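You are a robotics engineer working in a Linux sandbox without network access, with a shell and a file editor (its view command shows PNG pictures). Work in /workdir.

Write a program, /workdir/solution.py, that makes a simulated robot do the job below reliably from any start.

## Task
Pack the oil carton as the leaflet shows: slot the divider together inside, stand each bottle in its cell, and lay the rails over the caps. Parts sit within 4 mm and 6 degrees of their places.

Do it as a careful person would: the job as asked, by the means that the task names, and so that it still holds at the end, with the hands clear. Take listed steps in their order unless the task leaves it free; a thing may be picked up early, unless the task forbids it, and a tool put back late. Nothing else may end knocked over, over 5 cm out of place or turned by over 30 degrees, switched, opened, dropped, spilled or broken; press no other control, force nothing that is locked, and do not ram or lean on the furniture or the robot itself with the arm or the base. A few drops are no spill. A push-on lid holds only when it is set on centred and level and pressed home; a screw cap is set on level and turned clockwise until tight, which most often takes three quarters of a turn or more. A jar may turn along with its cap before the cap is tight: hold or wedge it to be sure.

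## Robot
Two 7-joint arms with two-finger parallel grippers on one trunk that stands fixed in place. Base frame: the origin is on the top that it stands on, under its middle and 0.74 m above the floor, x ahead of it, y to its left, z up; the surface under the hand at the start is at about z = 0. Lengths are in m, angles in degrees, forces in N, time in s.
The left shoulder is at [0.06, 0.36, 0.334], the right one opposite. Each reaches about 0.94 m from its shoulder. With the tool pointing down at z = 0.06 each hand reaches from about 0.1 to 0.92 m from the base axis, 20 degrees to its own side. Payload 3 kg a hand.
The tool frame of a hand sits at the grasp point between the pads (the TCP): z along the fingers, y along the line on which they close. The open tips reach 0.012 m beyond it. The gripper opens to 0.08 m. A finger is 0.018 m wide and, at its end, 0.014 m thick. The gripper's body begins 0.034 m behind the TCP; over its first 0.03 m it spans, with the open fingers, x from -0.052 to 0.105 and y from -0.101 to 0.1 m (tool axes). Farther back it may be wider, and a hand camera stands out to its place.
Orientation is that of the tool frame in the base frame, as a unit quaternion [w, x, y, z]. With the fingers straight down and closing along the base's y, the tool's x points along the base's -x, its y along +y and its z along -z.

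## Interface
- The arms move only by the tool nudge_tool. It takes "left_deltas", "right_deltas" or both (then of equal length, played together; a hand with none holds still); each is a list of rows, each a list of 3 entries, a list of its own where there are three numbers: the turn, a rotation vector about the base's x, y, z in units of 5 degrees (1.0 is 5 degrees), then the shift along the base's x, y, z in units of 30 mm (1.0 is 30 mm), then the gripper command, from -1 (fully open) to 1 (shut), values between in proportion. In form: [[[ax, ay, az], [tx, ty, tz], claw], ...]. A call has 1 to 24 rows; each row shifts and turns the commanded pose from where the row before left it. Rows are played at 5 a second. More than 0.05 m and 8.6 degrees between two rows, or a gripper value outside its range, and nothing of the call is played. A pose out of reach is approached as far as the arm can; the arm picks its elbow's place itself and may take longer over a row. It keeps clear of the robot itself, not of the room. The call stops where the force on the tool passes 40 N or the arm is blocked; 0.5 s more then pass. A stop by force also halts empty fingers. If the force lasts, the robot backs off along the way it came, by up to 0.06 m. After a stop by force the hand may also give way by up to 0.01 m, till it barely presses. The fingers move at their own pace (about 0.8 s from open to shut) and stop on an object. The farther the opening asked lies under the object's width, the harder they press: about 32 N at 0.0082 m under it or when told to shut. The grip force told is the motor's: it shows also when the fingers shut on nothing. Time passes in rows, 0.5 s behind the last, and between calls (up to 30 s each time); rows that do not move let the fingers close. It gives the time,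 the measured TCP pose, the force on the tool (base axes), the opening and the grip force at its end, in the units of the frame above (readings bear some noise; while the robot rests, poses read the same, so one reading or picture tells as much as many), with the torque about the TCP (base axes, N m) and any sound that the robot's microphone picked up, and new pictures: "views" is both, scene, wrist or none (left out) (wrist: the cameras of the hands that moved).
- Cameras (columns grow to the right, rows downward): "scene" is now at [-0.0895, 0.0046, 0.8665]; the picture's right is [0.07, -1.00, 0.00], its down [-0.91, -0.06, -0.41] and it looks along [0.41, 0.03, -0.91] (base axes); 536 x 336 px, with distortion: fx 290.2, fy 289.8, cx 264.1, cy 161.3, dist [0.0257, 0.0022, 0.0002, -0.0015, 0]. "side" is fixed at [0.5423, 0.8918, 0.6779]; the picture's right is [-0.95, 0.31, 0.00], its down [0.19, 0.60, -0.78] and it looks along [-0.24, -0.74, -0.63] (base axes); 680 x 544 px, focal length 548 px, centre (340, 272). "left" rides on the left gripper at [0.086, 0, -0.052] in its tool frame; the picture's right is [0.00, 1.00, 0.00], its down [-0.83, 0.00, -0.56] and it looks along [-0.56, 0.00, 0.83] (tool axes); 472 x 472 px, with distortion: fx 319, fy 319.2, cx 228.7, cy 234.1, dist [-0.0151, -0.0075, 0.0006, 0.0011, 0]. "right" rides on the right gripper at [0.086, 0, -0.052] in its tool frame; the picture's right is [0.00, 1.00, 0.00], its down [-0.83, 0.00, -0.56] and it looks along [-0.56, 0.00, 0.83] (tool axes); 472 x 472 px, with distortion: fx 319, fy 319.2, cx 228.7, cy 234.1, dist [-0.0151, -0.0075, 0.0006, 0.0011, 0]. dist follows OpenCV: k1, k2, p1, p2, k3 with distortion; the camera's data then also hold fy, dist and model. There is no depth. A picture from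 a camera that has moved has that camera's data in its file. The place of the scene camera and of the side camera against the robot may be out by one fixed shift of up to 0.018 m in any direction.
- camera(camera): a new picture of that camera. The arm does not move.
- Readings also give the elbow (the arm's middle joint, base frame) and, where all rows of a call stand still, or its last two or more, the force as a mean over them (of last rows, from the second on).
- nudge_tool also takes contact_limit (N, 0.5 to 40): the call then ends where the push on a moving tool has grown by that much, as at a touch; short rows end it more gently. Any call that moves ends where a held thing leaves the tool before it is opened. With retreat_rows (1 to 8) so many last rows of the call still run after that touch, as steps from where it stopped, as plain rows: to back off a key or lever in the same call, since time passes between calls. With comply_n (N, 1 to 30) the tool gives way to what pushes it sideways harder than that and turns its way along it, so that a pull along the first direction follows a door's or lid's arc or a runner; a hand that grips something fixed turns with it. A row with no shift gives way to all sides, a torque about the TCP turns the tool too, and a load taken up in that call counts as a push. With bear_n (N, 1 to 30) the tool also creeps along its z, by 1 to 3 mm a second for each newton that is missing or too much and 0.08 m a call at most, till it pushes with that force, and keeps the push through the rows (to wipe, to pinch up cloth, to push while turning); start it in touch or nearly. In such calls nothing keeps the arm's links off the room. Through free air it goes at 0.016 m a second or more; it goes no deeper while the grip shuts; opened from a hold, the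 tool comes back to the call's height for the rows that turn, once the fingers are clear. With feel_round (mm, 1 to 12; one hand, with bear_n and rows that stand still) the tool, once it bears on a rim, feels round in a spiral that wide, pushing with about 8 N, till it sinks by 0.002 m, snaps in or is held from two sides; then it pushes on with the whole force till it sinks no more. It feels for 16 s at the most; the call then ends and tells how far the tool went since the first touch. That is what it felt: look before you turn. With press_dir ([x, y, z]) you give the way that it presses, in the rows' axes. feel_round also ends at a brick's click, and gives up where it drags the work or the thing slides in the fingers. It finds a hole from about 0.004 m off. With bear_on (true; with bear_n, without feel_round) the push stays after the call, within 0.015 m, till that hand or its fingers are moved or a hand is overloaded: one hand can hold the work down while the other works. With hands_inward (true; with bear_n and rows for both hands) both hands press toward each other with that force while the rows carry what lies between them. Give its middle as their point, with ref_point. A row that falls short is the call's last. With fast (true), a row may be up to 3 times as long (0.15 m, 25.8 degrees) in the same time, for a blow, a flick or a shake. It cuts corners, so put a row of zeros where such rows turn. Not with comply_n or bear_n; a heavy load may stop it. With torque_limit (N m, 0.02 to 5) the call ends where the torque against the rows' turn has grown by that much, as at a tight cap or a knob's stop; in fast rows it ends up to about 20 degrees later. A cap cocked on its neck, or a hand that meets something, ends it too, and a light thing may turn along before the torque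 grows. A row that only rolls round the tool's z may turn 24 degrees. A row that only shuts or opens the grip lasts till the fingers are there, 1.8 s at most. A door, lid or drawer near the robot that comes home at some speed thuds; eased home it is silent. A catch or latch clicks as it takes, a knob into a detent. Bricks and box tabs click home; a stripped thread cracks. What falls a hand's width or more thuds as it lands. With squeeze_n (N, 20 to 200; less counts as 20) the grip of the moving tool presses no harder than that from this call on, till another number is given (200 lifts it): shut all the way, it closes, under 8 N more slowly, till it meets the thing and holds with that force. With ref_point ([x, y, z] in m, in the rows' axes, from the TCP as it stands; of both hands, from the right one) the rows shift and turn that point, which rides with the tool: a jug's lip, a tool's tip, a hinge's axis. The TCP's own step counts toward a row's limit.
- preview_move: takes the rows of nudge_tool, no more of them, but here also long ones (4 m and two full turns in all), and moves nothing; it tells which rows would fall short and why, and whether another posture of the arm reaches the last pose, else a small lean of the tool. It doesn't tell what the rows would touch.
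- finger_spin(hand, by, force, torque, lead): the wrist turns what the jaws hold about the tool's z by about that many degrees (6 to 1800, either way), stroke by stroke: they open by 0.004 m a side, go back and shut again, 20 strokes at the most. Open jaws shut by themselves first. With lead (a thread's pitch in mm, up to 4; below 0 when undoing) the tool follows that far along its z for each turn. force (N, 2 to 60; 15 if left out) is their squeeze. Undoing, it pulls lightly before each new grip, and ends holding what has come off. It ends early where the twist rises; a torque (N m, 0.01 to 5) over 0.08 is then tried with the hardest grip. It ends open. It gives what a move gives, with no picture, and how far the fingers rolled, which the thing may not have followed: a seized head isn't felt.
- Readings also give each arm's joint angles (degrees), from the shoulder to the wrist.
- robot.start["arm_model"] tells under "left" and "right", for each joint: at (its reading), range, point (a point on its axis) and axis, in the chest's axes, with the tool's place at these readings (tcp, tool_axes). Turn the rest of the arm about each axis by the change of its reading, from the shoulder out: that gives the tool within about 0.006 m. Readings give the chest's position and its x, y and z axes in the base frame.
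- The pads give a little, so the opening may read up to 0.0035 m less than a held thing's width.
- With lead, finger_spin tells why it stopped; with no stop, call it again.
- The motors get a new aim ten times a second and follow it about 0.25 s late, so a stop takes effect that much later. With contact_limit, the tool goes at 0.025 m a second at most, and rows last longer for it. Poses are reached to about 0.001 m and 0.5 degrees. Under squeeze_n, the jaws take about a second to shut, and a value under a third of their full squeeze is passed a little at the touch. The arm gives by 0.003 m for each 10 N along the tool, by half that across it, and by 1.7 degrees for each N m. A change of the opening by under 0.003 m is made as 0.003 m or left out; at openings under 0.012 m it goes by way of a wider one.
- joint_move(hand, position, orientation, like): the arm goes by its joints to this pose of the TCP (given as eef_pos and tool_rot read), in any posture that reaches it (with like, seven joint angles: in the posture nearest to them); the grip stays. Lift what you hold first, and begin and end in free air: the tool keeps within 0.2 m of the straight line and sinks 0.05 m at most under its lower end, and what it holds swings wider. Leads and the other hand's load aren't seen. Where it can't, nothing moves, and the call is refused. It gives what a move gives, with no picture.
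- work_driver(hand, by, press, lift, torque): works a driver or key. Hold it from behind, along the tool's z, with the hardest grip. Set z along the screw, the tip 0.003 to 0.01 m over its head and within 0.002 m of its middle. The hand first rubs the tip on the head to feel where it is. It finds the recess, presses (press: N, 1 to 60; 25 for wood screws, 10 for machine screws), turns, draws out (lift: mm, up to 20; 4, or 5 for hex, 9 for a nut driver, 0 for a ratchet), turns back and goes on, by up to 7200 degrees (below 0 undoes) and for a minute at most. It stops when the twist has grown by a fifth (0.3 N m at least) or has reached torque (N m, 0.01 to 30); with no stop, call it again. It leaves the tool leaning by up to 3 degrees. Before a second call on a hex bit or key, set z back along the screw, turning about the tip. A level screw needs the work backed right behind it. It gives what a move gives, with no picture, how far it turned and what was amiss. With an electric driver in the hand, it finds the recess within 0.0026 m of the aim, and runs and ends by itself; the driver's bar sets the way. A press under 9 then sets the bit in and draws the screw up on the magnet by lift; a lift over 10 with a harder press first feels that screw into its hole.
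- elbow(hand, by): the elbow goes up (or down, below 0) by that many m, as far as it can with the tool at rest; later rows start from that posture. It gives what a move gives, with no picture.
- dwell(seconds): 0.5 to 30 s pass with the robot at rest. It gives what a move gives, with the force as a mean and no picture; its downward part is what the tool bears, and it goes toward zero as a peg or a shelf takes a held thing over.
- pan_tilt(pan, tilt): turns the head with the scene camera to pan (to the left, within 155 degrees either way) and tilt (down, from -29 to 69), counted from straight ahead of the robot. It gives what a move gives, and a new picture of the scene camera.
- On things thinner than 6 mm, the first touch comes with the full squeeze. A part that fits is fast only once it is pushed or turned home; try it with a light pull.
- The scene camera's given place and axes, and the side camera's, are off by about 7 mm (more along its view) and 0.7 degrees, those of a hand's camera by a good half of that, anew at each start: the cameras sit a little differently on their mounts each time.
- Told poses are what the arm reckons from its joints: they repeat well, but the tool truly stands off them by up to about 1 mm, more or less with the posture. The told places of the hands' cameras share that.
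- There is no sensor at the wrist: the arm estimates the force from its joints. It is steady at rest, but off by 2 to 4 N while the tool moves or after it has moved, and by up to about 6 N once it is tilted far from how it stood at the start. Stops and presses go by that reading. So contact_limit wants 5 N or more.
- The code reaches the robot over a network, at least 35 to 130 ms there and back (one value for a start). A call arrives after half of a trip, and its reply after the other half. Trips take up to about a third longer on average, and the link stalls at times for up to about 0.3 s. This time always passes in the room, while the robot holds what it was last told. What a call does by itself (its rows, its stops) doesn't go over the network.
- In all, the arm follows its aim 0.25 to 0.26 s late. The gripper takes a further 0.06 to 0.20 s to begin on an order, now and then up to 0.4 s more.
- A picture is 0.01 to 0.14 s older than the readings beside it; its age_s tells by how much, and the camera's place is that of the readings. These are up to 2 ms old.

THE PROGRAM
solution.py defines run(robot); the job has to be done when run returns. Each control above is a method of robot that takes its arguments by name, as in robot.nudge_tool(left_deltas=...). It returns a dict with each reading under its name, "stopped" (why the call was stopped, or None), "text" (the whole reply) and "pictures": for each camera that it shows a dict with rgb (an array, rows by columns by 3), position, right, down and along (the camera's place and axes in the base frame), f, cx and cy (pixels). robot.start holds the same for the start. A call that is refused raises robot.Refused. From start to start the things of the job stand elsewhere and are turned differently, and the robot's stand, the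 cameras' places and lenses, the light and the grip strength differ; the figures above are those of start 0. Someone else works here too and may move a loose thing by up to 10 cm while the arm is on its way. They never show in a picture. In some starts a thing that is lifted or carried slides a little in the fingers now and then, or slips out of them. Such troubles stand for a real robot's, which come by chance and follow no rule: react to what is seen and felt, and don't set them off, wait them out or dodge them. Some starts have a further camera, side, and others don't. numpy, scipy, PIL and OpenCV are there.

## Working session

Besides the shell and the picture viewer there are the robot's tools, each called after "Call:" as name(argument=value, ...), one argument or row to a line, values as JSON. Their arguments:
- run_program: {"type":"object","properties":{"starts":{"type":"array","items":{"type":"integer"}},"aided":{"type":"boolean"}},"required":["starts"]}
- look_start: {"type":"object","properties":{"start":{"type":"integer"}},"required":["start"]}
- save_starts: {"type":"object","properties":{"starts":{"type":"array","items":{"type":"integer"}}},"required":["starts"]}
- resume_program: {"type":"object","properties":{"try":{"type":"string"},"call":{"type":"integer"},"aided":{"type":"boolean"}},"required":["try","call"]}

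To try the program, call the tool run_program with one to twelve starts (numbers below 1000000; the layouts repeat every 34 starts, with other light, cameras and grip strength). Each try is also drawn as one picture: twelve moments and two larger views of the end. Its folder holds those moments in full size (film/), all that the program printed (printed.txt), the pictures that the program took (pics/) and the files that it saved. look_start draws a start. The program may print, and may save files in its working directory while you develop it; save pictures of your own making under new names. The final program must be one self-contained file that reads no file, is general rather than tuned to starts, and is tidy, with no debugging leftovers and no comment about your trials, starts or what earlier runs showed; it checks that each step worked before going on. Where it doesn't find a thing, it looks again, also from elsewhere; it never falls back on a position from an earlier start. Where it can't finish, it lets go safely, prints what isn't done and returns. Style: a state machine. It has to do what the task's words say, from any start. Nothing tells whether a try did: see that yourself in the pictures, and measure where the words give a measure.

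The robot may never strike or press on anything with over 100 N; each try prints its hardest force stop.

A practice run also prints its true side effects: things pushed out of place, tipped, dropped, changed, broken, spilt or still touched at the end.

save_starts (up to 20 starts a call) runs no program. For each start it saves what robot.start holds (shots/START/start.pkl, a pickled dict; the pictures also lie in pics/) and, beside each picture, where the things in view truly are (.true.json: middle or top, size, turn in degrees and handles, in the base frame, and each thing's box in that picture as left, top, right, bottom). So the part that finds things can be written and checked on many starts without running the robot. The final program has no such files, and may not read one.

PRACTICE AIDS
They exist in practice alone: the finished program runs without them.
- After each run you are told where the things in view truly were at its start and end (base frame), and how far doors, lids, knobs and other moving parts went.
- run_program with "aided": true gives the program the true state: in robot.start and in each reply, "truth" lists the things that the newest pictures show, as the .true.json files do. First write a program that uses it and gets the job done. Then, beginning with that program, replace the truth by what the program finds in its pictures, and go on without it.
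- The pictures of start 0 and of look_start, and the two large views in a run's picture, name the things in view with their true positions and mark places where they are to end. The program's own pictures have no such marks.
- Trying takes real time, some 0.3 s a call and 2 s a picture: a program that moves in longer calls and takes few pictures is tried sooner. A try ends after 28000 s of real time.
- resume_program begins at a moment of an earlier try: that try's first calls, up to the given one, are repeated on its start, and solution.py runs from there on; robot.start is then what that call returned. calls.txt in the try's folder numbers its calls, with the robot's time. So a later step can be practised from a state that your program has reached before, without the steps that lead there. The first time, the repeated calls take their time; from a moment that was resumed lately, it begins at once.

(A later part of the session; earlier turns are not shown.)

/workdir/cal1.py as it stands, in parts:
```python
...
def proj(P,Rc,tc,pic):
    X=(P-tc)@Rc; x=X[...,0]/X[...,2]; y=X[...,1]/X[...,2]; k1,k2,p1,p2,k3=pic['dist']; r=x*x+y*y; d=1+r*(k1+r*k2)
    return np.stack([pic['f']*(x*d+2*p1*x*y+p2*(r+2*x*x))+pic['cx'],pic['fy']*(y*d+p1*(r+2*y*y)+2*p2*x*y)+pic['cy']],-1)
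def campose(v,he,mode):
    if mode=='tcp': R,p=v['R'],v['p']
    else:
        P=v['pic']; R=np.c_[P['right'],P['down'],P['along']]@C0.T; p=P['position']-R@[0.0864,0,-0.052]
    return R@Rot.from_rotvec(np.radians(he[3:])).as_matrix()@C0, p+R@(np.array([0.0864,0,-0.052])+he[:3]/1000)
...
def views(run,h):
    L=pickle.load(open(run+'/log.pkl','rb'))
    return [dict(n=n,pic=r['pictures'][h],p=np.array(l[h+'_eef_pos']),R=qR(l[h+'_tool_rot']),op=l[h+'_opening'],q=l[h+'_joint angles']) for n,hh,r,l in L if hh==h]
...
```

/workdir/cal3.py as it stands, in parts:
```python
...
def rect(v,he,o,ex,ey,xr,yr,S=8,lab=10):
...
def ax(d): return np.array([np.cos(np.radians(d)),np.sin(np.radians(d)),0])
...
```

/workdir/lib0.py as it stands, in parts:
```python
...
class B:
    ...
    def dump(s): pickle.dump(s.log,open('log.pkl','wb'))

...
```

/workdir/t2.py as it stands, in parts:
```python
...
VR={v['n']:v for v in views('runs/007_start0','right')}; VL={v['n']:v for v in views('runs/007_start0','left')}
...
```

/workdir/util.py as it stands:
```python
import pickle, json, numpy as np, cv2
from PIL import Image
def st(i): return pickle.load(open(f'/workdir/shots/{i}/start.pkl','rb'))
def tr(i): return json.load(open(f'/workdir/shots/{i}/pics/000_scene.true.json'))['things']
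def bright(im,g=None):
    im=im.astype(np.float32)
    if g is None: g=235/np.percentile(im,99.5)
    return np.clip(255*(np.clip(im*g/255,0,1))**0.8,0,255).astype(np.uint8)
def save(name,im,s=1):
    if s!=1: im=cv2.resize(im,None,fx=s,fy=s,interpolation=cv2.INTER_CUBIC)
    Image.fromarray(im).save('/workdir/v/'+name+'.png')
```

View /workdir/v/a.png

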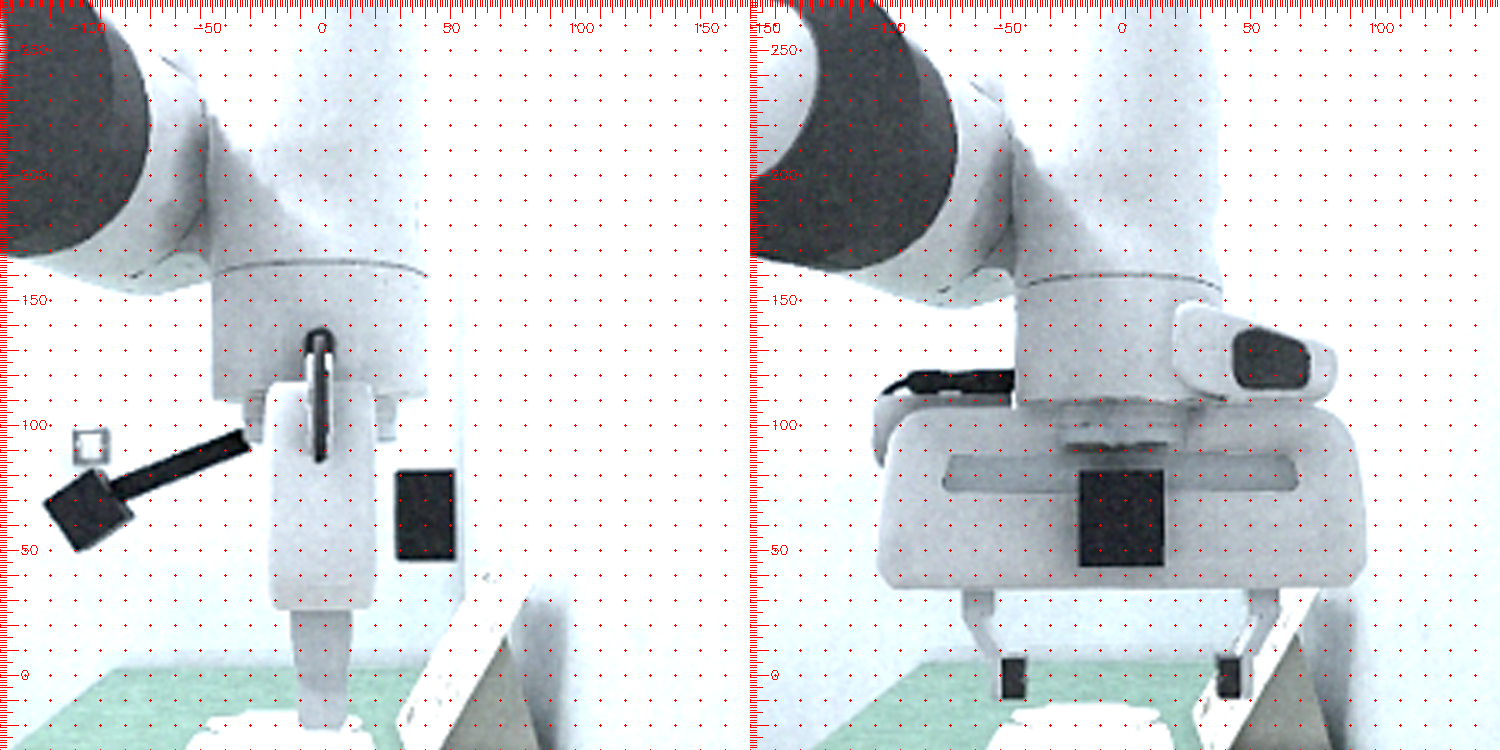

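View /workdir/v/b.png

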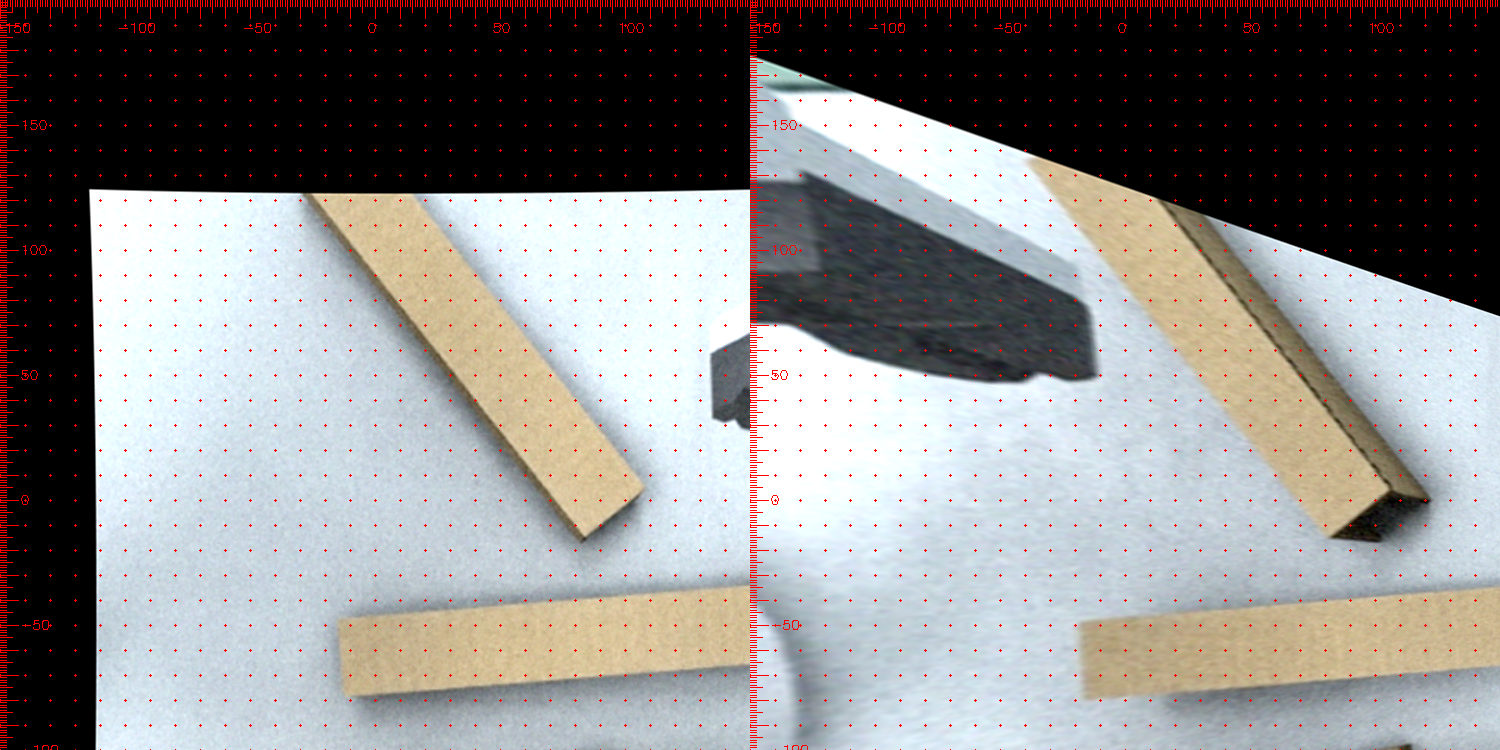

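```bash
cd /workdir && cat >> t2.py <<'E'
c=np.array([0.381,0.3945,0]); ex=ax(4.6); ey=ax(94.6)
a=rect(VL['rail_top'],heL,c+Z*.017,ex,ey,(-110,110),(-22,22),S=6)
b=rect(VL['rail_end'],heL,c+Z*.017,ex,ey,(-110,110),(-22,22),S=6)
b2=rect(VL['rail_end'],heL,c+ex*.097,ey,Z,(-25,25),(-8,26),S=12)
d=np.array([372-281,-464+309.,0]); d/=np.linalg.norm(d)
b3=rect(VR['bottle'],heR,[0.371,-0.4635,0],np.cross(d,Z),Z,(-30,30),(45,105),S=10)
b2=np.pad(b2,((0,b3.shape[0]-b2.shape[0]),(0,120),(0,0)))
save('a',np.vstack([a,b,np.hstack([b2,b3])]))
E
python t2.py >/dev/null
```

```text
(no output)
```

View /workdir/v/a.png

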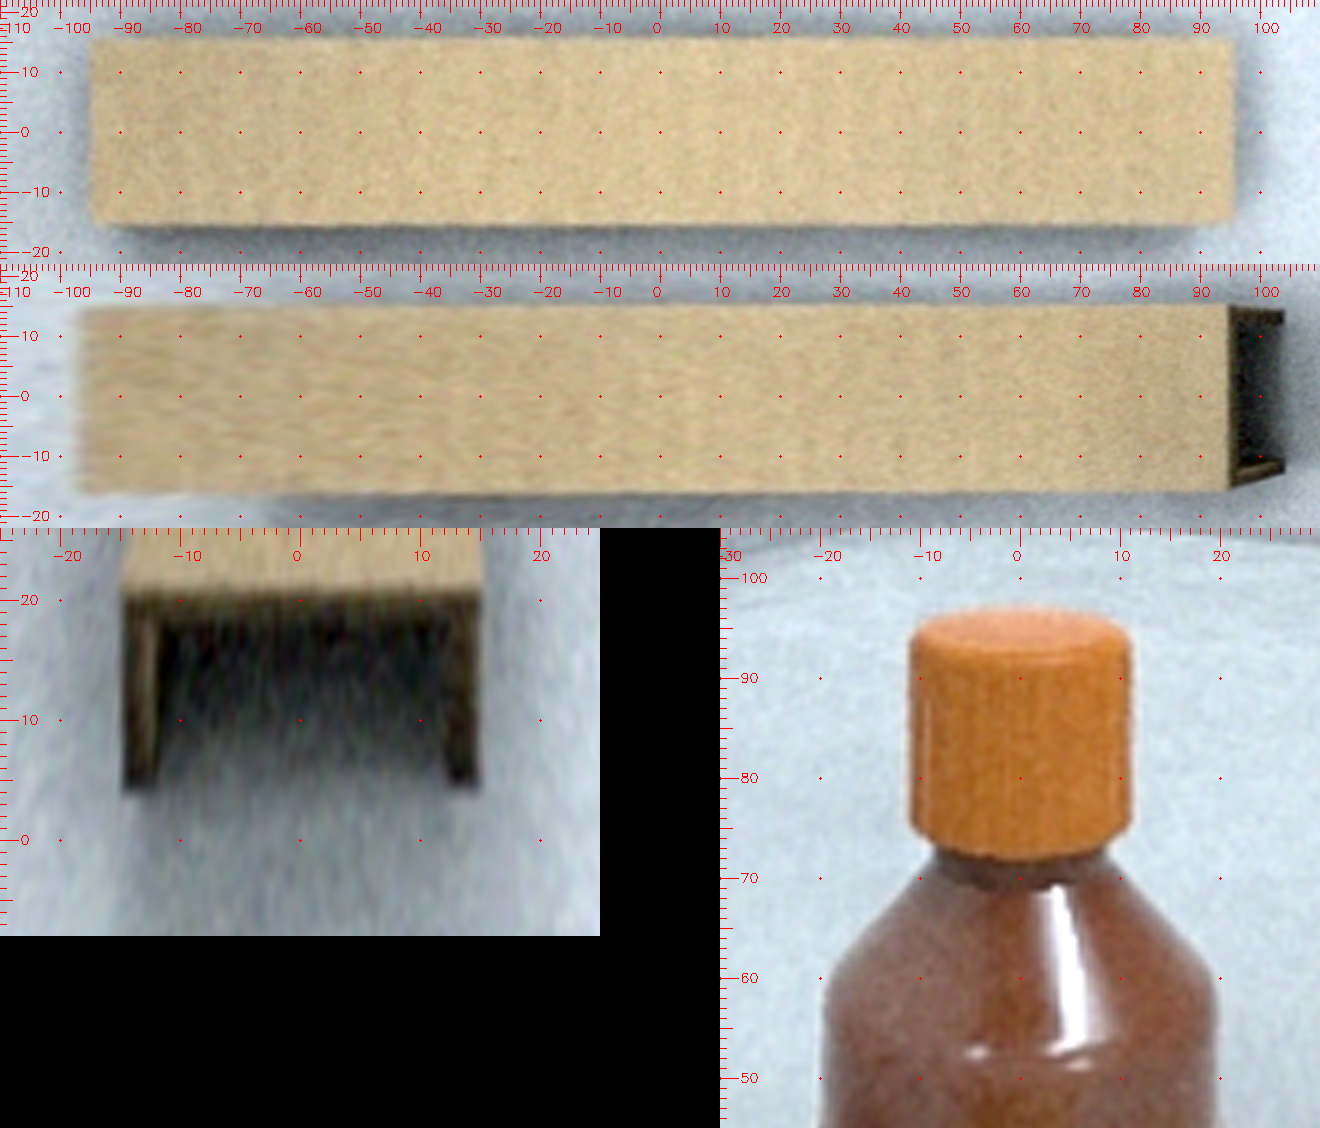

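```bash
cd /workdir
cat > t3.py <<'E'
from cal1 import *
VL={v['n']:v for v in views('runs/007_start0','left')}
V2={v['n']:v for v in views('runs/005_start35','left')}
print(list(V2))
a=[bright(VL[k]['pic']['rgb']) for k in ('pre3','grip3','over')]
b=[bright(V2[k]['pic']['rgb']) for k in ('pre0','grip0','up0')]
save('a',np.vstack([np.hstack(a),np.hstack(b)]))
for k in ('pre3','grip3','over'): print(VL[k]['p'])
for k in ('pre0','grip0','up0'): print(V2[k]['p'],V2[k]['R'])
E
python t3.py
```

```text
['s0', 's1', 's2', 'c0', 'c1', 'rack', 'pre0', 'near0', 'grip0', 'up0', 'down0']
[0.35 0.28 0.2 ]
[0.35 0.28 0.07]
[ 0.32 -0.    0.22]
[0.34 0.24 0.21] [[-1.   -0.05  0.  ]
 [-0.05  1.   -0.  ]
 [-0.   -0.   -1.  ]]
[0.34 0.24 0.07] [[-1.   -0.05 -0.  ]
 [-0.05  1.    0.  ]
 [ 0.    0.   -1.  ]]
[0.34 0.24 0.16] [[-1.   -0.05  0.  ]
 [-0.05  1.   -0.  ]
 [-0.   -0.   -1.  ]]
```

View /workdir/v/a.png

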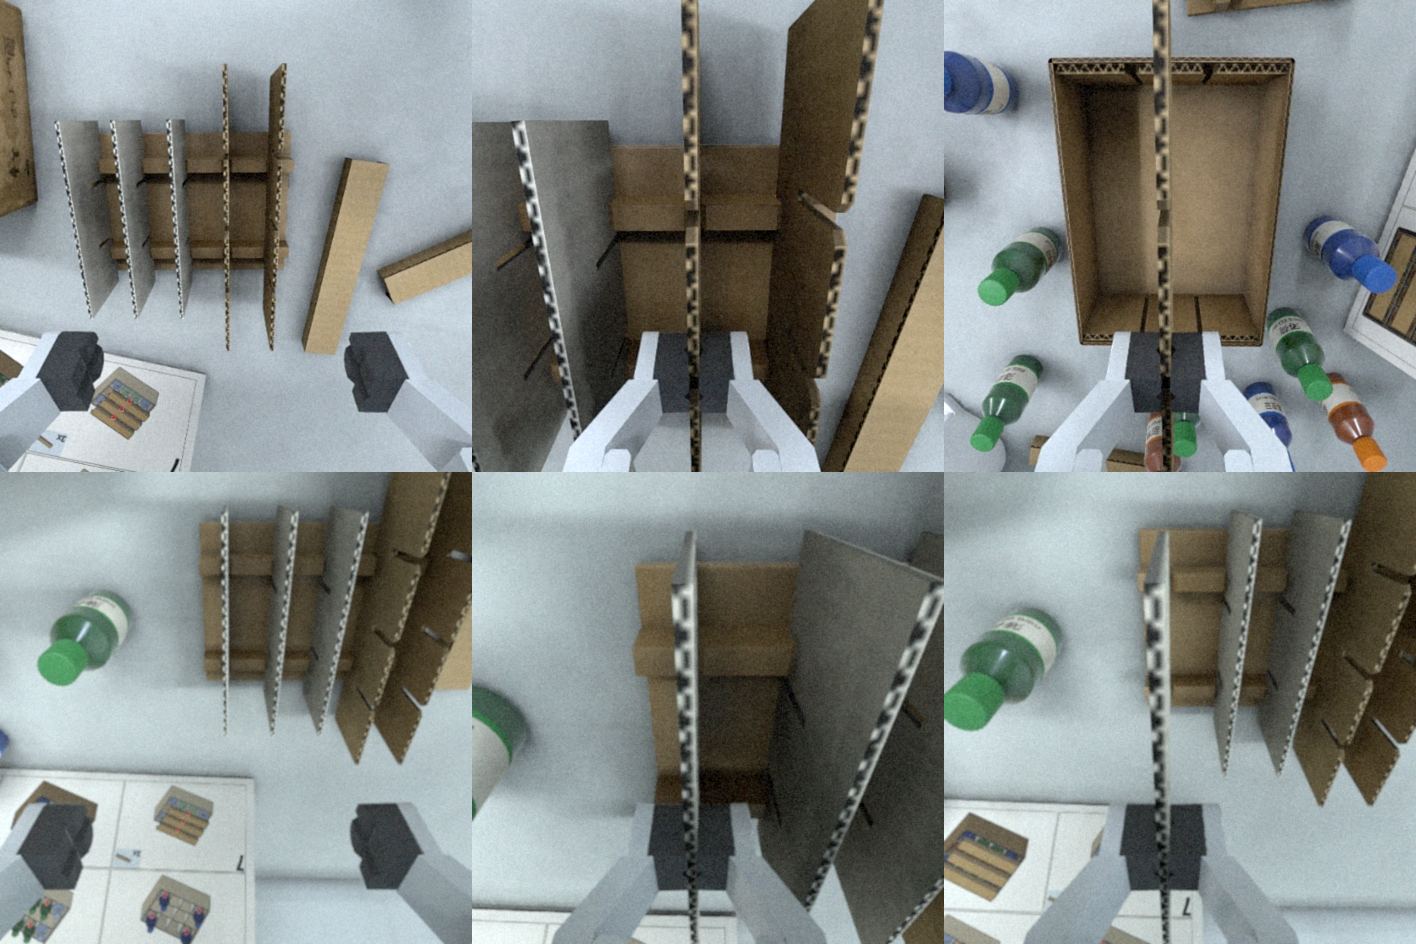

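```bash
cd /workdir && cat > t3.py <<'E'
from cal3 import *
import glob
rows=[]
for s in (35,37,38,40,43,45,46,58):
    V={v['n']:v for v in views(f'runs/005_start{s}','left')}
    T=[t for t in tr(s%34) if 'strip' in t['name']]
    if s==35: print(T[0])
    Vc=[V['c0'],V['c1']]; Vg=[V['s0'],V['s1']]
    ct=[t for t in tr(s%34) if 'carton' in t['name']][0]
    if s==35: print(ct)
    break
E
python t3.py; sed -n 1,200p runs/005_start35/printed.txt | head -30; ls runs/005_start35
```

```text
[  0.94   2.11  -0.77   0.16  -0.26   0.06 314.97   0.69 -84.09 212.5  151.6   76.  ] 0.19783026293566178
{'name': 'short strip', 'centre': [0.339, 0.24, 0.039], 'size': [0.144, 0.003, 0.062], 'yaw': -177.0, 'tilt': 0, 'foot_top_z': [0.008, 0.07], 'box': [247, 164, 293, 173]}
{'name': 'oil carton', 'centre': [0.176, 0.051, 0.038], 'size': [0.213, 0.152, 0.076], 'yaw': -74.0, 'tilt': 0, 'foot_top_z': [0.0, 0.076], 'box': [289, 100, 351, 163]}
calls.txt
film
film.png
log.pkl
out.txt
pics
printed.txt
solution.py
```

```bash
mkdir -p /workdir/src && cd /workdir && cat > t3.py <<'E'
from cal1 import *
S=(35,37,38,40,43,45,46,58,62,63,66,67)
ims=[]
for s in (35,40):
    row=[]
    for h,k in (('left','s0'),('left','s2'),('right','s1')):
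        V={v['n']:v for v in views(f'runs/005_start{s}',h)}
        row.append(bright(V[k]['pic']['rgb']))
    ims.append(np.hstack(row))
save('a',np.vstack(ims))
for s in S:
    o=[]
    for h in ('left','right'):
        V={v['n']:v for v in views(f'runs/005_start{s}',h)}
        v=V['s1']; im=v['pic']['rgb'].astype(float); w=np.median(im[60:300].reshape(-1,3),0)
        g=im[...,1]; n=1.48*np.median(abs(g-cv2.GaussianBlur(g,(0,0),2)))
        o.append((w.astype(int).tolist(),round(n,1)))
        C={}
        for v in (V['s0'],V['s1'],V['s2']):
            Rc,tc=campose(v,np.zeros(6),'tcp'); b=cv2.GaussianBlur(v['pic']['rgb'].astype(float),(0,0),1)/w
            for t in tr(s%34):
                if 'bottle' in t['name']:
                    u=proj(np.r_[t['centre'][:2],0.095],Rc,tc,v['pic'])
                    if 20<u[0]<450 and 20<u[1]<310: C.setdefault(t['name'][0],[]).append(b[int(u[1]),int(u[0])])
        if h=='right': o.append({k:np.median(c,0).round(2).tolist() for k,c in sorted(C.items())})
    print(s,o)
E
python t3.py
```

```text
35 [([88, 96, 98], np.float64(2.6)), ([69, 77, 74], np.float64(2.7)), {'b': [0.36, 0.55, 1.01], 'g': [0.5, 0.98, 0.58], 'o': [1.33, 0.71, 0.24]}]
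37 [([50, 58, 57], np.float64(1.6)), ([55, 63, 65], np.float64(0.9)), {'b': [0.38, 0.62, 1.12], 'g': [0.54, 1.03, 0.6], 'o': [1.19, 0.65, 0.28]}]
38 [([56, 64, 63], np.float64(1.0)), ([61, 65, 66], np.float64(2.7)), {'b': [0.38, 0.66, 1.26], 'g': [0.52, 1.07, 0.62], 'o': [1.59, 0.85, 0.32]}]
40 [([62, 67, 71], np.float64(1.1)), ([51, 55, 60], np.float64(1.0)), {'b': [0.45, 0.72, 1.27], 'g': [0.36, 0.87, 0.46], 'o': [1.55, 0.84, 0.37]}]
43 [([73, 79, 85], np.float64(1.4)), ([67, 71, 76], np.float64(1.6)), {'b': [0.45, 0.72, 1.31], 'g': [0.58, 1.02, 0.66], 'o': [1.34, 0.73, 0.32]}]
45 [([65, 68, 67], np.float64(1.9)), ([56, 65, 71], np.float64(2.5)), {'b': [0.42, 0.66, 1.19], 'g': [0.56, 0.98, 0.61], 'o': [1.46, 0.76, 0.33]}]
46 [([95, 104, 107], np.float64(2.8)), ([58, 65, 70], np.float64(1.2)), {'b': [0.37, 0.64, 1.2], 'g': [0.48, 1.0, 0.56], 'o': [1.57, 0.82, 0.34]}]
58 [([64, 71, 70], np.float64(1.5)), ([63, 69, 69], np.float64(2.0)), {'b': [0.52, 0.77, 1.34], 'g': [0.43, 0.88, 0.5], 'o': [1.41, 0.74, 0.33]}]
62 [([68, 77, 69], np.float64(2.0)), ([63, 66, 65], np.float64(2.8)), {'b': [0.47, 0.75, 1.37], 'g': [0.44, 0.97, 0.53], 'o': [1.4, 0.78, 0.36]}]
63 [([55, 61, 61], np.float64(3.3)), ([57, 62, 63], np.float64(1.0)), {'b': [0.47, 0.71, 1.25], 'g': [0.63, 1.09, 0.69], 'o': [1.57, 0.84, 0.35]}]
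66 [([48, 58, 61], np.float64(2.8)), ([49, 55, 61], np.float64(2.3)), {'b': [0.61, 0.81, 1.34], 'g': [0.55, 1.04, 0.63], 'o': [1.57, 0.84, 0.38]}]
67 [([70, 72, 68], np.float64(1.1)), ([58, 60, 57], np.float64(1.7)), {'b': [0.38, 0.65, 1.23], 'g': [0.55, 1.11, 0.63], 'o': [1.58, 0.87, 0.28]}]
```

View /workdir/v/a.png

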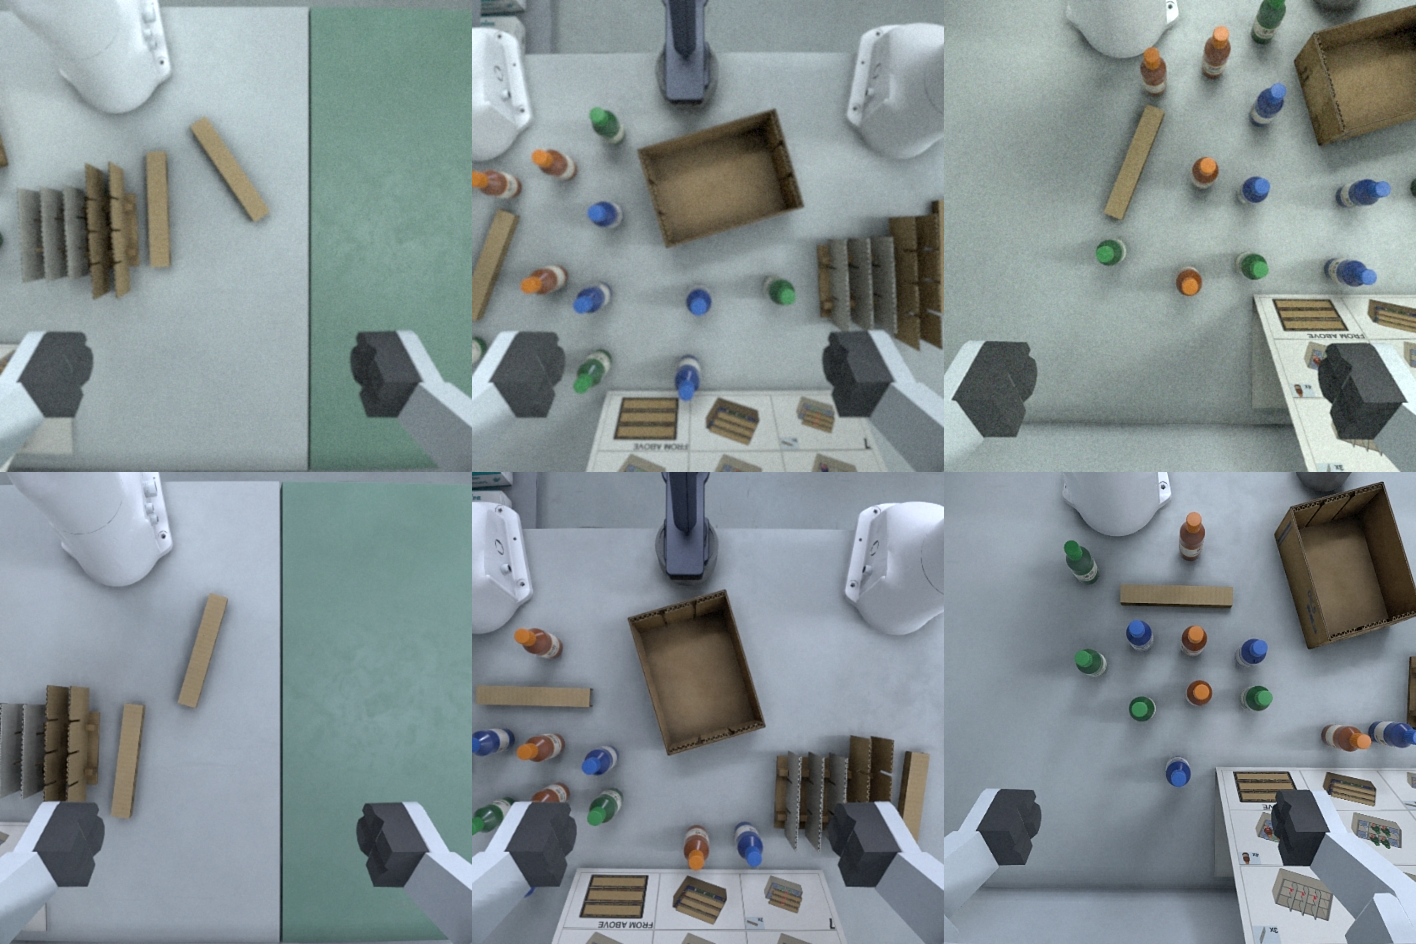

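```bash
cd /workdir && cat > src/a_base.py <<'E'
"""Packs the oil carton: two long strips, three short strips, twelve bottles, three rails.

Everything is found and measured with the two wrist cameras. Lengths are in metres and
angles in degrees. A "spot" is (x, y, yaw) on the table; a "pose" is a 4 x 4 matrix.
"""
import itertools
from dataclasses import dataclass, field

import cv2
import numpy as np
from scipy.ndimage import gaussian_filter1d
from scipy.spatial.transform import Rotation

# ---------------------------------------------------------------- the parts

CARTON = np.array([0.2126, 0.1516, 0.076])
CARTON_WALL = 0.003
CARTON_FLOOR = 0.003
CELL_PITCH = 0.049
STRIP_LENGTH = {"long": 0.205, "short": 0.144}
STRIP_HEIGHT = 0.062
STRIP_THICKNESS = 0.003
FLUTE_PITCH = 0.0076
RACK_ORDER = ("short", "short", "short", "long", "long")
RACK_PITCH = 0.035
RACK_TOP = 0.070
RAIL = np.array([0.190, 0.031, 0.017])
RAIL_WALL = 0.003
BOTTLE_HEIGHT, BOTTLE_RADIUS, BOTTLE_SHOULDER = 0.095, 0.020, 0.059
CAP_HEIGHT, CAP_RADIUS = 0.020, 0.011
COLOURS = ("blue", "green", "orange")

# Weights on white-balanced RGB that give about 1 on the named surface and 0 on the table.
TINTS = {
    "blue": (-1.2, 0.0, 1.2),
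    "green": (-1.1, 2.2, -1.1),
    "orange": (0.87, 0.0, -0.87),
    "card": (2.2, 0.0, -2.2),
}

# ---------------------------------------------------------------- the robot

HANDS = ("left", "right")
FULL_OPENING = 0.08
CAMERA_PLACE = np.array([0.0864, 0.0, -0.052])
CAMERA_PITCH = 34.25
UP = np.array([0.0, 0.0, 1.0])


# ---------------------------------------------------------------- geometry

def turn(vector):
    """Rotation matrix of a rotation vector in degrees."""
    return Rotation.from_rotvec(vector, degrees=True).as_matrix()


def turn_vector(matrix):
    return Rotation.from_matrix(matrix).as_rotvec(degrees=True)


def pose(place=(0, 0, 0), axes=None):
    result = np.eye(4)
    result[:3, 3] = place
    if axes is not None:
        result[:3, :3] = axes
    return result


def spot_pose(spot, z=0.0):
    c, s = np.cos(np.radians(spot[2])), np.sin(np.radians(spot[2]))
    return np.array([[c, -s, 0, spot[0]], [s, c, 0, spot[1]], [0, 0, 1, z], [0, 0, 0, 1.0]])


def pose_spot(frame):
    return np.array([frame[0, 3], frame[1, 3], np.degrees(np.arctan2(frame[1, 0], frame[0, 0]))])


def tool_pose(place, yaw=0.0, tilt=0.0):
    """Fingers down, camera towards the robot; tilt swings the camera's view towards the vertical."""
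    return pose(place, turn([0, 0, yaw]) @ turn([0, tilt, 0]) @ np.diag([-1.0, 1.0, -1.0]))


def shifted(frame, by):
    return pose(frame[:3, 3] + by, frame[:3, :3])


def inverse(frame):
    return pose(-frame[:3, :3].T @ frame[:3, 3], frame[:3, :3].T)


def apply(frame, points):
    return np.asarray(points) @ frame[:3, :3].T + frame[:3, 3]


def wrap(angle, period=360.0):
    return (angle + period / 2) % period - period / 2


def unit(vectors):
    return vectors / np.maximum(np.linalg.norm(vectors, axis=-1, keepdims=True), 1e-12)


def camera_mount(error):
    """Pose of a wrist camera in its tool frame, given its shift and turn from the drawing."""
    c, s = np.cos(np.radians(CAMERA_PITCH)), np.sin(np.radians(CAMERA_PITCH))
    drawn = np.array([[0, 1, 0], [-c, 0, -s], [-s, 0, c]]).T
    return pose(CAMERA_PLACE + error[:3], turn(error[3:]) @ drawn)

E
cat > src/b_view.py <<'E'

# ---------------------------------------------------------------- pictures

@dataclass
class Eye:
    """What has been learnt about one wrist camera."""
    error: np.ndarray = field(default_factory=lambda: np.zeros(6))
    white: np.ndarray = field(default_factory=lambda: np.full(3, 64.0))


class View:
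    """A wrist camera's picture together with the pose of the tool that carried it."""

    def __init__(self, picture, eye, tool, opening):
        self.raw = picture["rgb"]
        self.focal = np.array([picture["f"], picture.get("fy", picture["f"])])
        self.centre = np.array([picture["cx"], picture["cy"]])
        self.distortion = picture.get("dist", (0, 0, 0, 0, 0))
        self.eye, self.tool, self.opening = eye, tool, opening
        self.free = np.ones(self.raw.shape[:2], np.float32)
        self.free[[0, 1, -2, -1]] = self.free[:, [0, 1, -2, -1]] = 0
        for side in (-1, 1):
            for part in finger_hulls(opening, side):
                self.hide(apply(tool, part))

    @property
    def camera(self):
        return self.tool @ camera_mount(self.eye.error)

    def project(self, points, camera=None):
        local = apply(inverse(self.camera if camera is None else camera), points)
        depth = np.maximum(local[..., 2], 1e-3)
        x, y = np.clip(local[..., 0] / depth, -1.6, 1.6), np.clip(local[..., 1] / depth, -1.6, 1.6)
        k1, k2, p1, p2 = self.distortion[:4]
        r = x * x + y * y
        scale = 1 + r * (k1 + r * k2)
        bent = np.stack([x * scale + 2 * p1 * x * y + p2 * (r + 2 * x * x),
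                         y * scale + 2 * p2 * x * y + p1 * (r + 2 * y * y)], -1)
        return bent * self.focal + self.centre

    def hide(self, points, margin=4):
        """Marks the pixels behind a convex body as not to be used."""
        hull = cv2.convexHull(np.round(self.project(points)).astype(np.int32))
        cv2.fillConvexPoly(self.free, hull, 0)
        cv2.polylines(self.free, [hull], True, 0, 2 * margin)

    def colours(self, blur=0.0):
        rgb = (self.raw / self.eye.white).astype(np.float32)
        return cv2.GaussianBlur(rgb, (0, 0), blur) if blur else rgb

    def tint(self, name):
        return self.colours() @ np.float32(TINTS[name])

    def brown(self):
        """1 where the picture has the hue of brown card, however dark."""
        r, _, b = np.moveaxis(self.colours(1.0), -1, 0)
        return np.clip(((r - b) / (r + b + 0.05) - 0.08) / 0.12, 0, 1)

    def sees(self, points):
        return sample(self.free, self.project(points)) > 0.99


def sample(image, pixels):
    """Bilinear values of an image at pixel positions of any shape; 0 outside."""
    flat = np.float32(pixels).reshape(-1, 2)
    padded = np.zeros((len(flat) // 1024 + 1, 1024, 2), np.float32)
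    padded.reshape(-1, 2)[:len(flat)] = flat
    values = cv2.remap(image, padded, None, cv2.INTER_LINEAR)
    return values.reshape((-1,) + image.shape[2:])[:len(flat)].reshape(pixels.shape[:-1] + image.shape[2:])


def finger_hulls(opening, side):
    """Corners, in the tool frame, of the pad and the shank of one finger."""
    def slices(rows):
        return np.array([(x, side * (opening / 2 + y), z)
                         for z, inner, outer, half in rows for y in (inner, outer) for x in (-half, half)])
    return (slices([(0.0105, -0.001, 0.010, 0.0095), (-0.007, -0.001, 0.010, 0.0095)]),
            slices([(-0.005, 0.004, 0.011, 0.0095), (-0.022, 0.011, 0.024, 0.012), (-0.034, 0.011, 0.025, 0.013)]))


class Plan:
    """A level grid on which pictures are laid out as seen from straight above."""

    def __init__(self, low, high, step):
        self.low, self.step = np.array(low[:2], float), step
        self.x, self.y = np.meshgrid(np.arange(low[0], high[0], step), np.arange(low[1], high[1], step))

    @classmethod
    def around(cls, centre, reach, step):
        return cls(np.array(centre[:2]) - reach, np.array(centre[:2]) + reach, step)

    def lay(self, view, image, z):
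        """The image's values where the grid, at height z, shows in the view; and where it does show."""
        pixels = view.project(np.stack([self.x, self.y, np.full_like(self.x, z)], -1))
        return sample(image, pixels), sample(view.free, pixels) > 0.99

    def kernel(self, reach, yaw=0.0):
        """Lengthwise and crosswise coordinates of a filter kernel turned by yaw."""
        n = int(reach / self.step) + 1
        x, y = np.meshgrid(np.arange(-n, n + 1) * self.step, np.arange(-n, n + 1) * self.step)
        c, s = np.cos(np.radians(yaw)), np.sin(np.radians(yaw))
        return c * x + s * y, c * y - s * x

    @staticmethod
    def mean(values, where):
        return cv2.filter2D(np.float32(values), -1, np.float32(where / where.sum()), borderType=cv2.BORDER_CONSTANT)

    def peaks(self, score, floor, apart, most):
        """Grid indices of the highest scores over floor that lie well apart."""
        score, found = score.copy(), []
        while len(found) < most:
            at = np.unravel_index(score.argmax(), score.shape)
            if score[at] < floor:
                break
            found.append(at)
            score[np.hypot(self.x - self.x[at], self.y - self.y[at]) < apart] = -np.inf
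        return found


# ---------------------------------------------------------------- fitting outlines to edges

@dataclass
class Outline:
    """Points on a model's edges, running anticlockwise as the camera sees them.

    pixels(x, points) projects them for the parameters x. The image is higher inside than outside.
    """
    view: View
    image: np.ndarray
    points: np.ndarray
    tangents: np.ndarray
    pixels: callable
    least_step: float = 0.04
    masked: bool = True
    noise: float = 1.0


@dataclass
class Fit:
    x: np.ndarray
    sigma: np.ndarray
    support: float
    seen: float


def segments(corners, spacing, trim=0.0):
    """Points and tangents along the lines from corners[i][0] to corners[i][1]."""
    points, tangents = [], []
    for a, b in np.asarray(corners, float):
        length = np.linalg.norm(b - a)
        along = np.linspace(trim, length - trim, max(3, round(length / spacing)))[:, None]
        points.append(a + along * (b - a) / length)
        tangents.append(np.tile((b - a) / length, (len(along), 1)))
    return np.vstack(points), np.vstack(tangents)


def find_edges(outline, x, radius):
    """For each outline point, the steepest fall of the image within radius pixels along its normal."""
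    pixels = outline.pixels(x, outline.points)
    along = unit(outline.pixels(x, outline.points + 1e-4 * outline.tangents) - pixels)
    normals = np.stack([-along[:, 1], along[:, 0]], -1)
    offsets = np.arange(-radius - 2.5, radius + 2.6, 0.5)
    line = pixels[:, None] + offsets[:, None] * normals[:, None]
    profile = np.mean([sample(outline.image, line + k * along[:, None]) for k in (-2, -1, 0, 1, 2)], axis=0)
    slope = -2 * gaussian_filter1d(profile, 1.4, axis=1, order=1)[:, 4:-4]
    offsets = offsets[4:-4]
    best = (slope * (1 - 0.4 * (offsets / (radius + 0.5)) ** 2))[:, 1:-1].argmax(1) + 1
    before, peak, after = (slope[np.arange(len(best)), best + k] for k in (-1, 0, 1))
    bend = np.minimum(before - 2 * peak + after, -1e-9)
    edges = pixels + (offsets[best] + 0.5 * np.clip(0.5 * (before - after) / bend, -1, 1))[:, None] * normals
    shown = outline.view.free if outline.masked else np.ones_like(outline.view.free)
    seen = (sample(shown, edges + 2 * normals) > 0.99) & (sample(shown, edges - 2 * normals) > 0.99)
    return edges, normals, seen, seen & (peak > outline.least_step)


def fit_outlines(outlines_at, start, spread, radii):
    """Robust fit of the parameters, which are expected within about spread of start."""
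    start, spread = np.array(start, float), np.array(spread, float)
    x = start.copy()
    for radius in radii:
        outlines = outlines_at(x)
        edges, normals, seen, found = map(np.concatenate, zip(*(find_edges(o, x, radius) for o in outlines)))
        noise = np.concatenate([np.full(len(o.points), o.noise) for o in outlines])

        def misses(at):
            return ((np.vstack([o.pixels(at, o.points) for o in outlines]) - edges) * normals).sum(1)

        miss = misses(x)
        slopes = np.stack([misses(x + 1e-3 * step) - miss for step in np.diag(spread)], 1) / 1e-3
        move = np.zeros(len(x))
        for scale in np.geomspace(radius, max(0.4, radius / 5), 6):
            weights = found / (1 + ((miss + slopes @ move) / scale) ** 2) ** 2 / (noise * max(1, scale)) ** 2
            normal = slopes.T @ (weights[:, None] * slopes) + np.eye(len(x))
            move = -np.linalg.solve(normal, slopes.T @ (weights * miss) + (x - start) / spread)
        x = x + move * spread
    close = found & (np.abs(misses(x)) < 1.0)
    return Fit(x, np.sqrt(np.diag(np.linalg.inv(normal))) * spread, close.sum() / max(seen.sum(), 1), seen.mean())


def box_outline(size, eye, spacing=0.005):
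    """Silhouette of a box standing on z = 0, seen from the point eye above it."""
    corners = np.array([(1, 1), (-1, 1), (-1, -1), (1, -1)]) * size[:2] / 2
    lines = []
    for a, b in zip(corners, np.roll(corners, -1, 0)):
        middle = (a + b) / 2
        z = 0.0 if (eye[:2] - middle) @ middle > 0 else size[2]
        lines.append(((*a, z), (*b, z)))
    return segments(lines, spacing, trim=0.004)


def carton_outline(view, spot, pixels):
    points, tangents = box_outline(CARTON, apply(inverse(spot_pose(spot)), view.camera[:3, 3]))
    image = -view.colours()[..., 2]
    return [Outline(view, image, points[part], tangents[part], pixels, noise=noise)
            for part, noise in ((points[:, 2] > 0, 1.0), (points[:, 2] == 0, 5.0)) if part.any()]


def fit_carton(views, spot, radii=(8, 4, 2, 2), spread=(0.02, 0.02, 8)):
    def outlines(x):
        return [o for view in views
                for o in carton_outline(view, x, lambda at, p, v=view: v.project(apply(spot_pose(at), p)))]
    return fit_outlines(outlines, spot, spread, radii)


def pad_outline(opening):
    """Visible edges of the two dark finger pads, in the tool frame."""
    y = opening / 2
    path = [(0.00888, y + 0.001, 0.0096), (0.00888, y + 0.00934, 0.0096), (0.00888, y + 0.00936, -0.00593),
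            (0.00888, y + 0.00792, -0.00593), (-0.00768, y + 0.00792, -0.00593), (-0.00768, y, -0.00593)]
    lines = np.array([(path[i + 1], path[i]) for i in (0, 1, 3, 4)])
    return segments(np.vstack([lines, lines[:, ::-1] * (1, -1, 1)]), 0.001, trim=0.0018)


def calibrate(eye, views, spot):
    """Fits the camera's true mount to its finger pads and to the carton as seen from several poses."""
    def pads(view):
        return Outline(view, -view.colours()[..., 1], *pad_outline(view.opening), masked=False, noise=2.0,
                       pixels=lambda at, p: view.project(p, camera_mount(at[:6])))

    def carton(x, i):
        def pixels(at, points):
            camera = shifted(views[i].tool @ camera_mount(at[:6]), at[9 + 3 * i:12 + 3 * i])
            return views[i].project(apply(spot_pose(at[6:9]), points), camera)
        return carton_outline(views[i], x[6:9], pixels)

    spread = [0.003] * 3 + [0.5] * 3
    eye.error = fit_outlines(lambda x: [pads(v) for v in views[:2]], np.zeros(6), spread, (20, 12, 6, 3)).x
    start = np.r_[eye.error, fit_carton(views, spot, (12, 8, 5)).x, np.zeros(3 * len(views))]
    fit = fit_outlines(lambda x: [o for i, v in enumerate(views) for o in [pads(v)] + carton(x, i)], start,
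                       spread + [0.02, 0.02, 5] + [0.0003] * 3 * len(views), (8, 5, 3, 2, 2))
    eye.error = fit.x[:6]
    return fit

E
cat > dev.py <<'E'
import glob, sys, pickle, numpy as np, cv2
from util import st,tr,bright,save
np.set_printoptions(precision=2,suppress=True,linewidth=200)
exec(compile(''.join(open(f).read() for f in sorted(glob.glob('/workdir/src/*.py'))),'built','exec'))
open('/workdir/built','w').write(''.join(open(f).read() for f in sorted(glob.glob('/workdir/src/*.py'))))
S=(35,37,38,40,43,45,46,58,62,63,66,67)
def qR(q): return Rotation.from_quat([q[1],q[2],q[3],q[0]]).as_matrix()
try: EY=pickle.load(open('/workdir/eyes.pkl','rb'))
except Exception: EY={}
def load(run,cal=True):
    L=pickle.load(open(run+'/log.pkl','rb')); eyes={h:Eye() for h in HANDS}; V={h:{} for h in HANDS}
    for h in HANDS:
        if cal and (run,h) in EY: eyes[h].error,eyes[h].white=EY[run,h]
    for n,h,r,l in L:
        V[h][n]=View(r['pictures'][h],eyes[h],pose(l[h+'_eef_pos'],qR(l[h+'_tool_rot'])),l[h+'_opening'])
        if n=='s1': eyes[h].white=np.median(r['pictures'][h]['rgb'][60:300].reshape(-1,3),0)
    return V,eyes
def truth(s,name): return [np.r_[t['centre'][:2],t.get('yaw',0)] for t in tr(s%34) if name in t['name']]
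def draw(view,pts,im=None,k=2,col=(255,0,0)):
    if im is None: im=cv2.resize(bright(view.raw),None,fx=k,fy=k,interpolation=cv2.INTER_CUBIC)
    for p in view.project(np.array(pts)): cv2.circle(im,tuple(np.int32(np.round((p+.5)*k-.5))),1,col,-1)
    return im
MM=np.array([1000,1000,1])
E
cat > t3.py <<'E'
from dev import *
import time
for s in S:
    run=f'runs/005_start{s}'; V,eyes=load(run,False); c=truth(s,'carton')[0]
    for h in HANDS:
        vs=[V[h][k] for k in ('s2','s1','c0','c1') if k in V[h]]
        t=time.time(); f=calibrate(eyes[h],vs,c+[.004,-.003,2])
        EY[run,h]=(eyes[h].error,eyes[h].white)
        print(s,h[0],f.x[:3]*1000,f.x[3:6],f.sigma[:3]*1000,f.sigma[3:6],(f.x[6:9]-c)*MM,'%.2f %.2f'%(f.support,abs(f.x[9:]).max()*1000),'%.1fs'%(time.time()-t))
pickle.dump(EY,open('eyes.pkl','wb'))
E
python t3.py
```

```text
35 l [-4.61  2.5   3.82] [-0.08 -0.39  0.1 ] [0.09 0.14 0.07] [0.03 0.04 0.07] [0.08 0.09 0.29] 0.97 0.26 0.2s
35 r [-3.72  6.05  9.18] [ 1.07 -0.81  0.06] [0.31 0.29 0.17] [0.06 0.07 0.1 ] [-0.6  -0.96  0.34] 0.55 0.17 0.2s
37 l [ 3.47 -1.05  3.39] [ 0.09 -0.22 -0.1 ] [0.1  0.13 0.08] [0.04 0.04 0.06] [-0.34 -0.79 -0.51] 0.92 0.13 0.2s
37 r [-6.51 -4.37  5.93] [ 0.2  -0.03  0.05] [0.09 0.14 0.08] [0.05 0.05 0.07] [-0.71 -0.18 -0.48] 0.88 0.19 0.2s
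38 l [-1.81  1.31  7.76] [-0.38 -0.28 -0.46] [0.09 0.13 0.08] [0.04 0.05 0.07] [-0.68  0.51  0.31] 0.90 0.27 0.2s
38 r [-4.82 -1.13  9.99] [-0.03  0.05  0.29] [0.09 0.13 0.08] [0.04 0.05 0.07] [-0.6   0.79  0.38] 0.93 0.17 0.2s
40 l [-3.65 -0.97  2.16] [-0.19 -0.15 -0.22] [0.1  0.14 0.07] [0.04 0.04 0.08] [-0.51  0.76  0.4 ] 0.95 0.35 0.2s
40 r [ 8.    3.15 -2.69] [ 0.35 -0.5  -0.36] [0.38 0.37 0.28] [0.06 0.08 0.12] [-5.94 -5.01  0.85] 0.50 0.24 0.2s
43 l [-4.95 -3.53  5.97] [-0.19 -0.   -0.02] [0.08 0.13 0.07] [0.04 0.04 0.06] [-0.15 -0.02  0.1 ] 0.94 0.17 0.2s
43 r [-1.69 -0.61  0.66] [-0.42 -0.21 -0.15] [0.1  0.14 0.09] [0.05 0.05 0.07] [-0.25 -0.05  0.  ] 0.93 0.12 0.2s
45 l [-1.03 -2.48 -0.05] [-0.29  0.16 -0.24] [0.1  0.16 0.08] [0.04 0.05 0.08] [0.   0.15 0.32] 0.97 0.43 0.2s
45 r [-5.84  0.79  4.01] [-0.12  0.06  0.27] [0.13 0.26 0.16] [0.06 0.11 0.13] [-0.44 -0.15  0.33] 0.96 0.12 0.2s
46 l [-4.95 -1.96 -0.15] [-0.29  0.    0.15] [0.09 0.13 0.07] [0.04 0.04 0.07] [-0.01 -0.07  0.05] 0.92 0.24 0.2s
46 r [-4.4  -0.54 -3.67] [0.11 0.37 0.39] [0.29 0.33 0.32] [0.08 0.1  0.16] [-0.95 -0.63 -0.04] 0.35 0.18 0.2s
58 l [-4.45  3.73  3.16] [-0.21  0.03  0.01] [0.09 0.13 0.08] [0.04 0.05 0.06] [-0.39 -0.06  0.37] 0.94 0.27 0.2s
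58 r [ 2.79 -0.85  0.61] [ 0.26  0.17 -0.04] [0.1  0.13 0.09] [0.04 0.04 0.07] [-0.53  0.25  0.26] 0.94 0.21 0.2s
62 l [-4.6   0.43  3.57] [-0.27 -0.14 -0.37] [0.09 0.14 0.09] [0.04 0.05 0.07] [-0.05 -0.02 -0.15] 0.91 0.17 0.2s
62 r [ 0.17  0.99 -5.12] [ 0.02  0.22 -0.29] [0.1  0.13 0.08] [0.04 0.04 0.07] [-0.16 -0.49 -0.23] 0.88 0.23 0.2s
63 l [ 7.92  2.73 -5.4 ] [ 0.09  0.33 -0.42] [0.11 0.16 0.09] [0.04 0.04 0.08] [-0.19  0.01  0.02] 0.92 0.16 0.2s
63 r [-2.59  3.74  2.73] [-0.05 -0.11 -0.25] [0.1  0.16 0.09] [0.05 0.05 0.08] [-0.17 -0.41  0.08] 0.89 0.29 0.2s
66 l [-3.66 -1.52  7.84] [0.09 0.3  0.15] [0.09 0.14 0.07] [0.04 0.04 0.07] [ 0.4  -0.03  0.38] 0.93 0.24 0.2s
66 r [ 3.07 -0.06  3.35] [ 0.2   0.11 -0.48] [0.1  0.15 0.09] [0.05 0.05 0.08] [-0.82 -0.8   0.47] 0.93 0.29 0.2s
67 l [-2.86  0.25  5.21] [ 0.51  0.26 -0.25] [0.44 0.43 0.28] [0.12 0.09 0.13] [ 1.1  -1.08  0.56] 0.47 0.34 0.2s
67 r [-5.17 -0.63  5.56] [-0.16 -0.01 -0.15] [0.08 0.13 0.07] [0.03 0.04 0.07] [ 0.1  -0.03 -0.01] 0.99 0.33 0.2s
```

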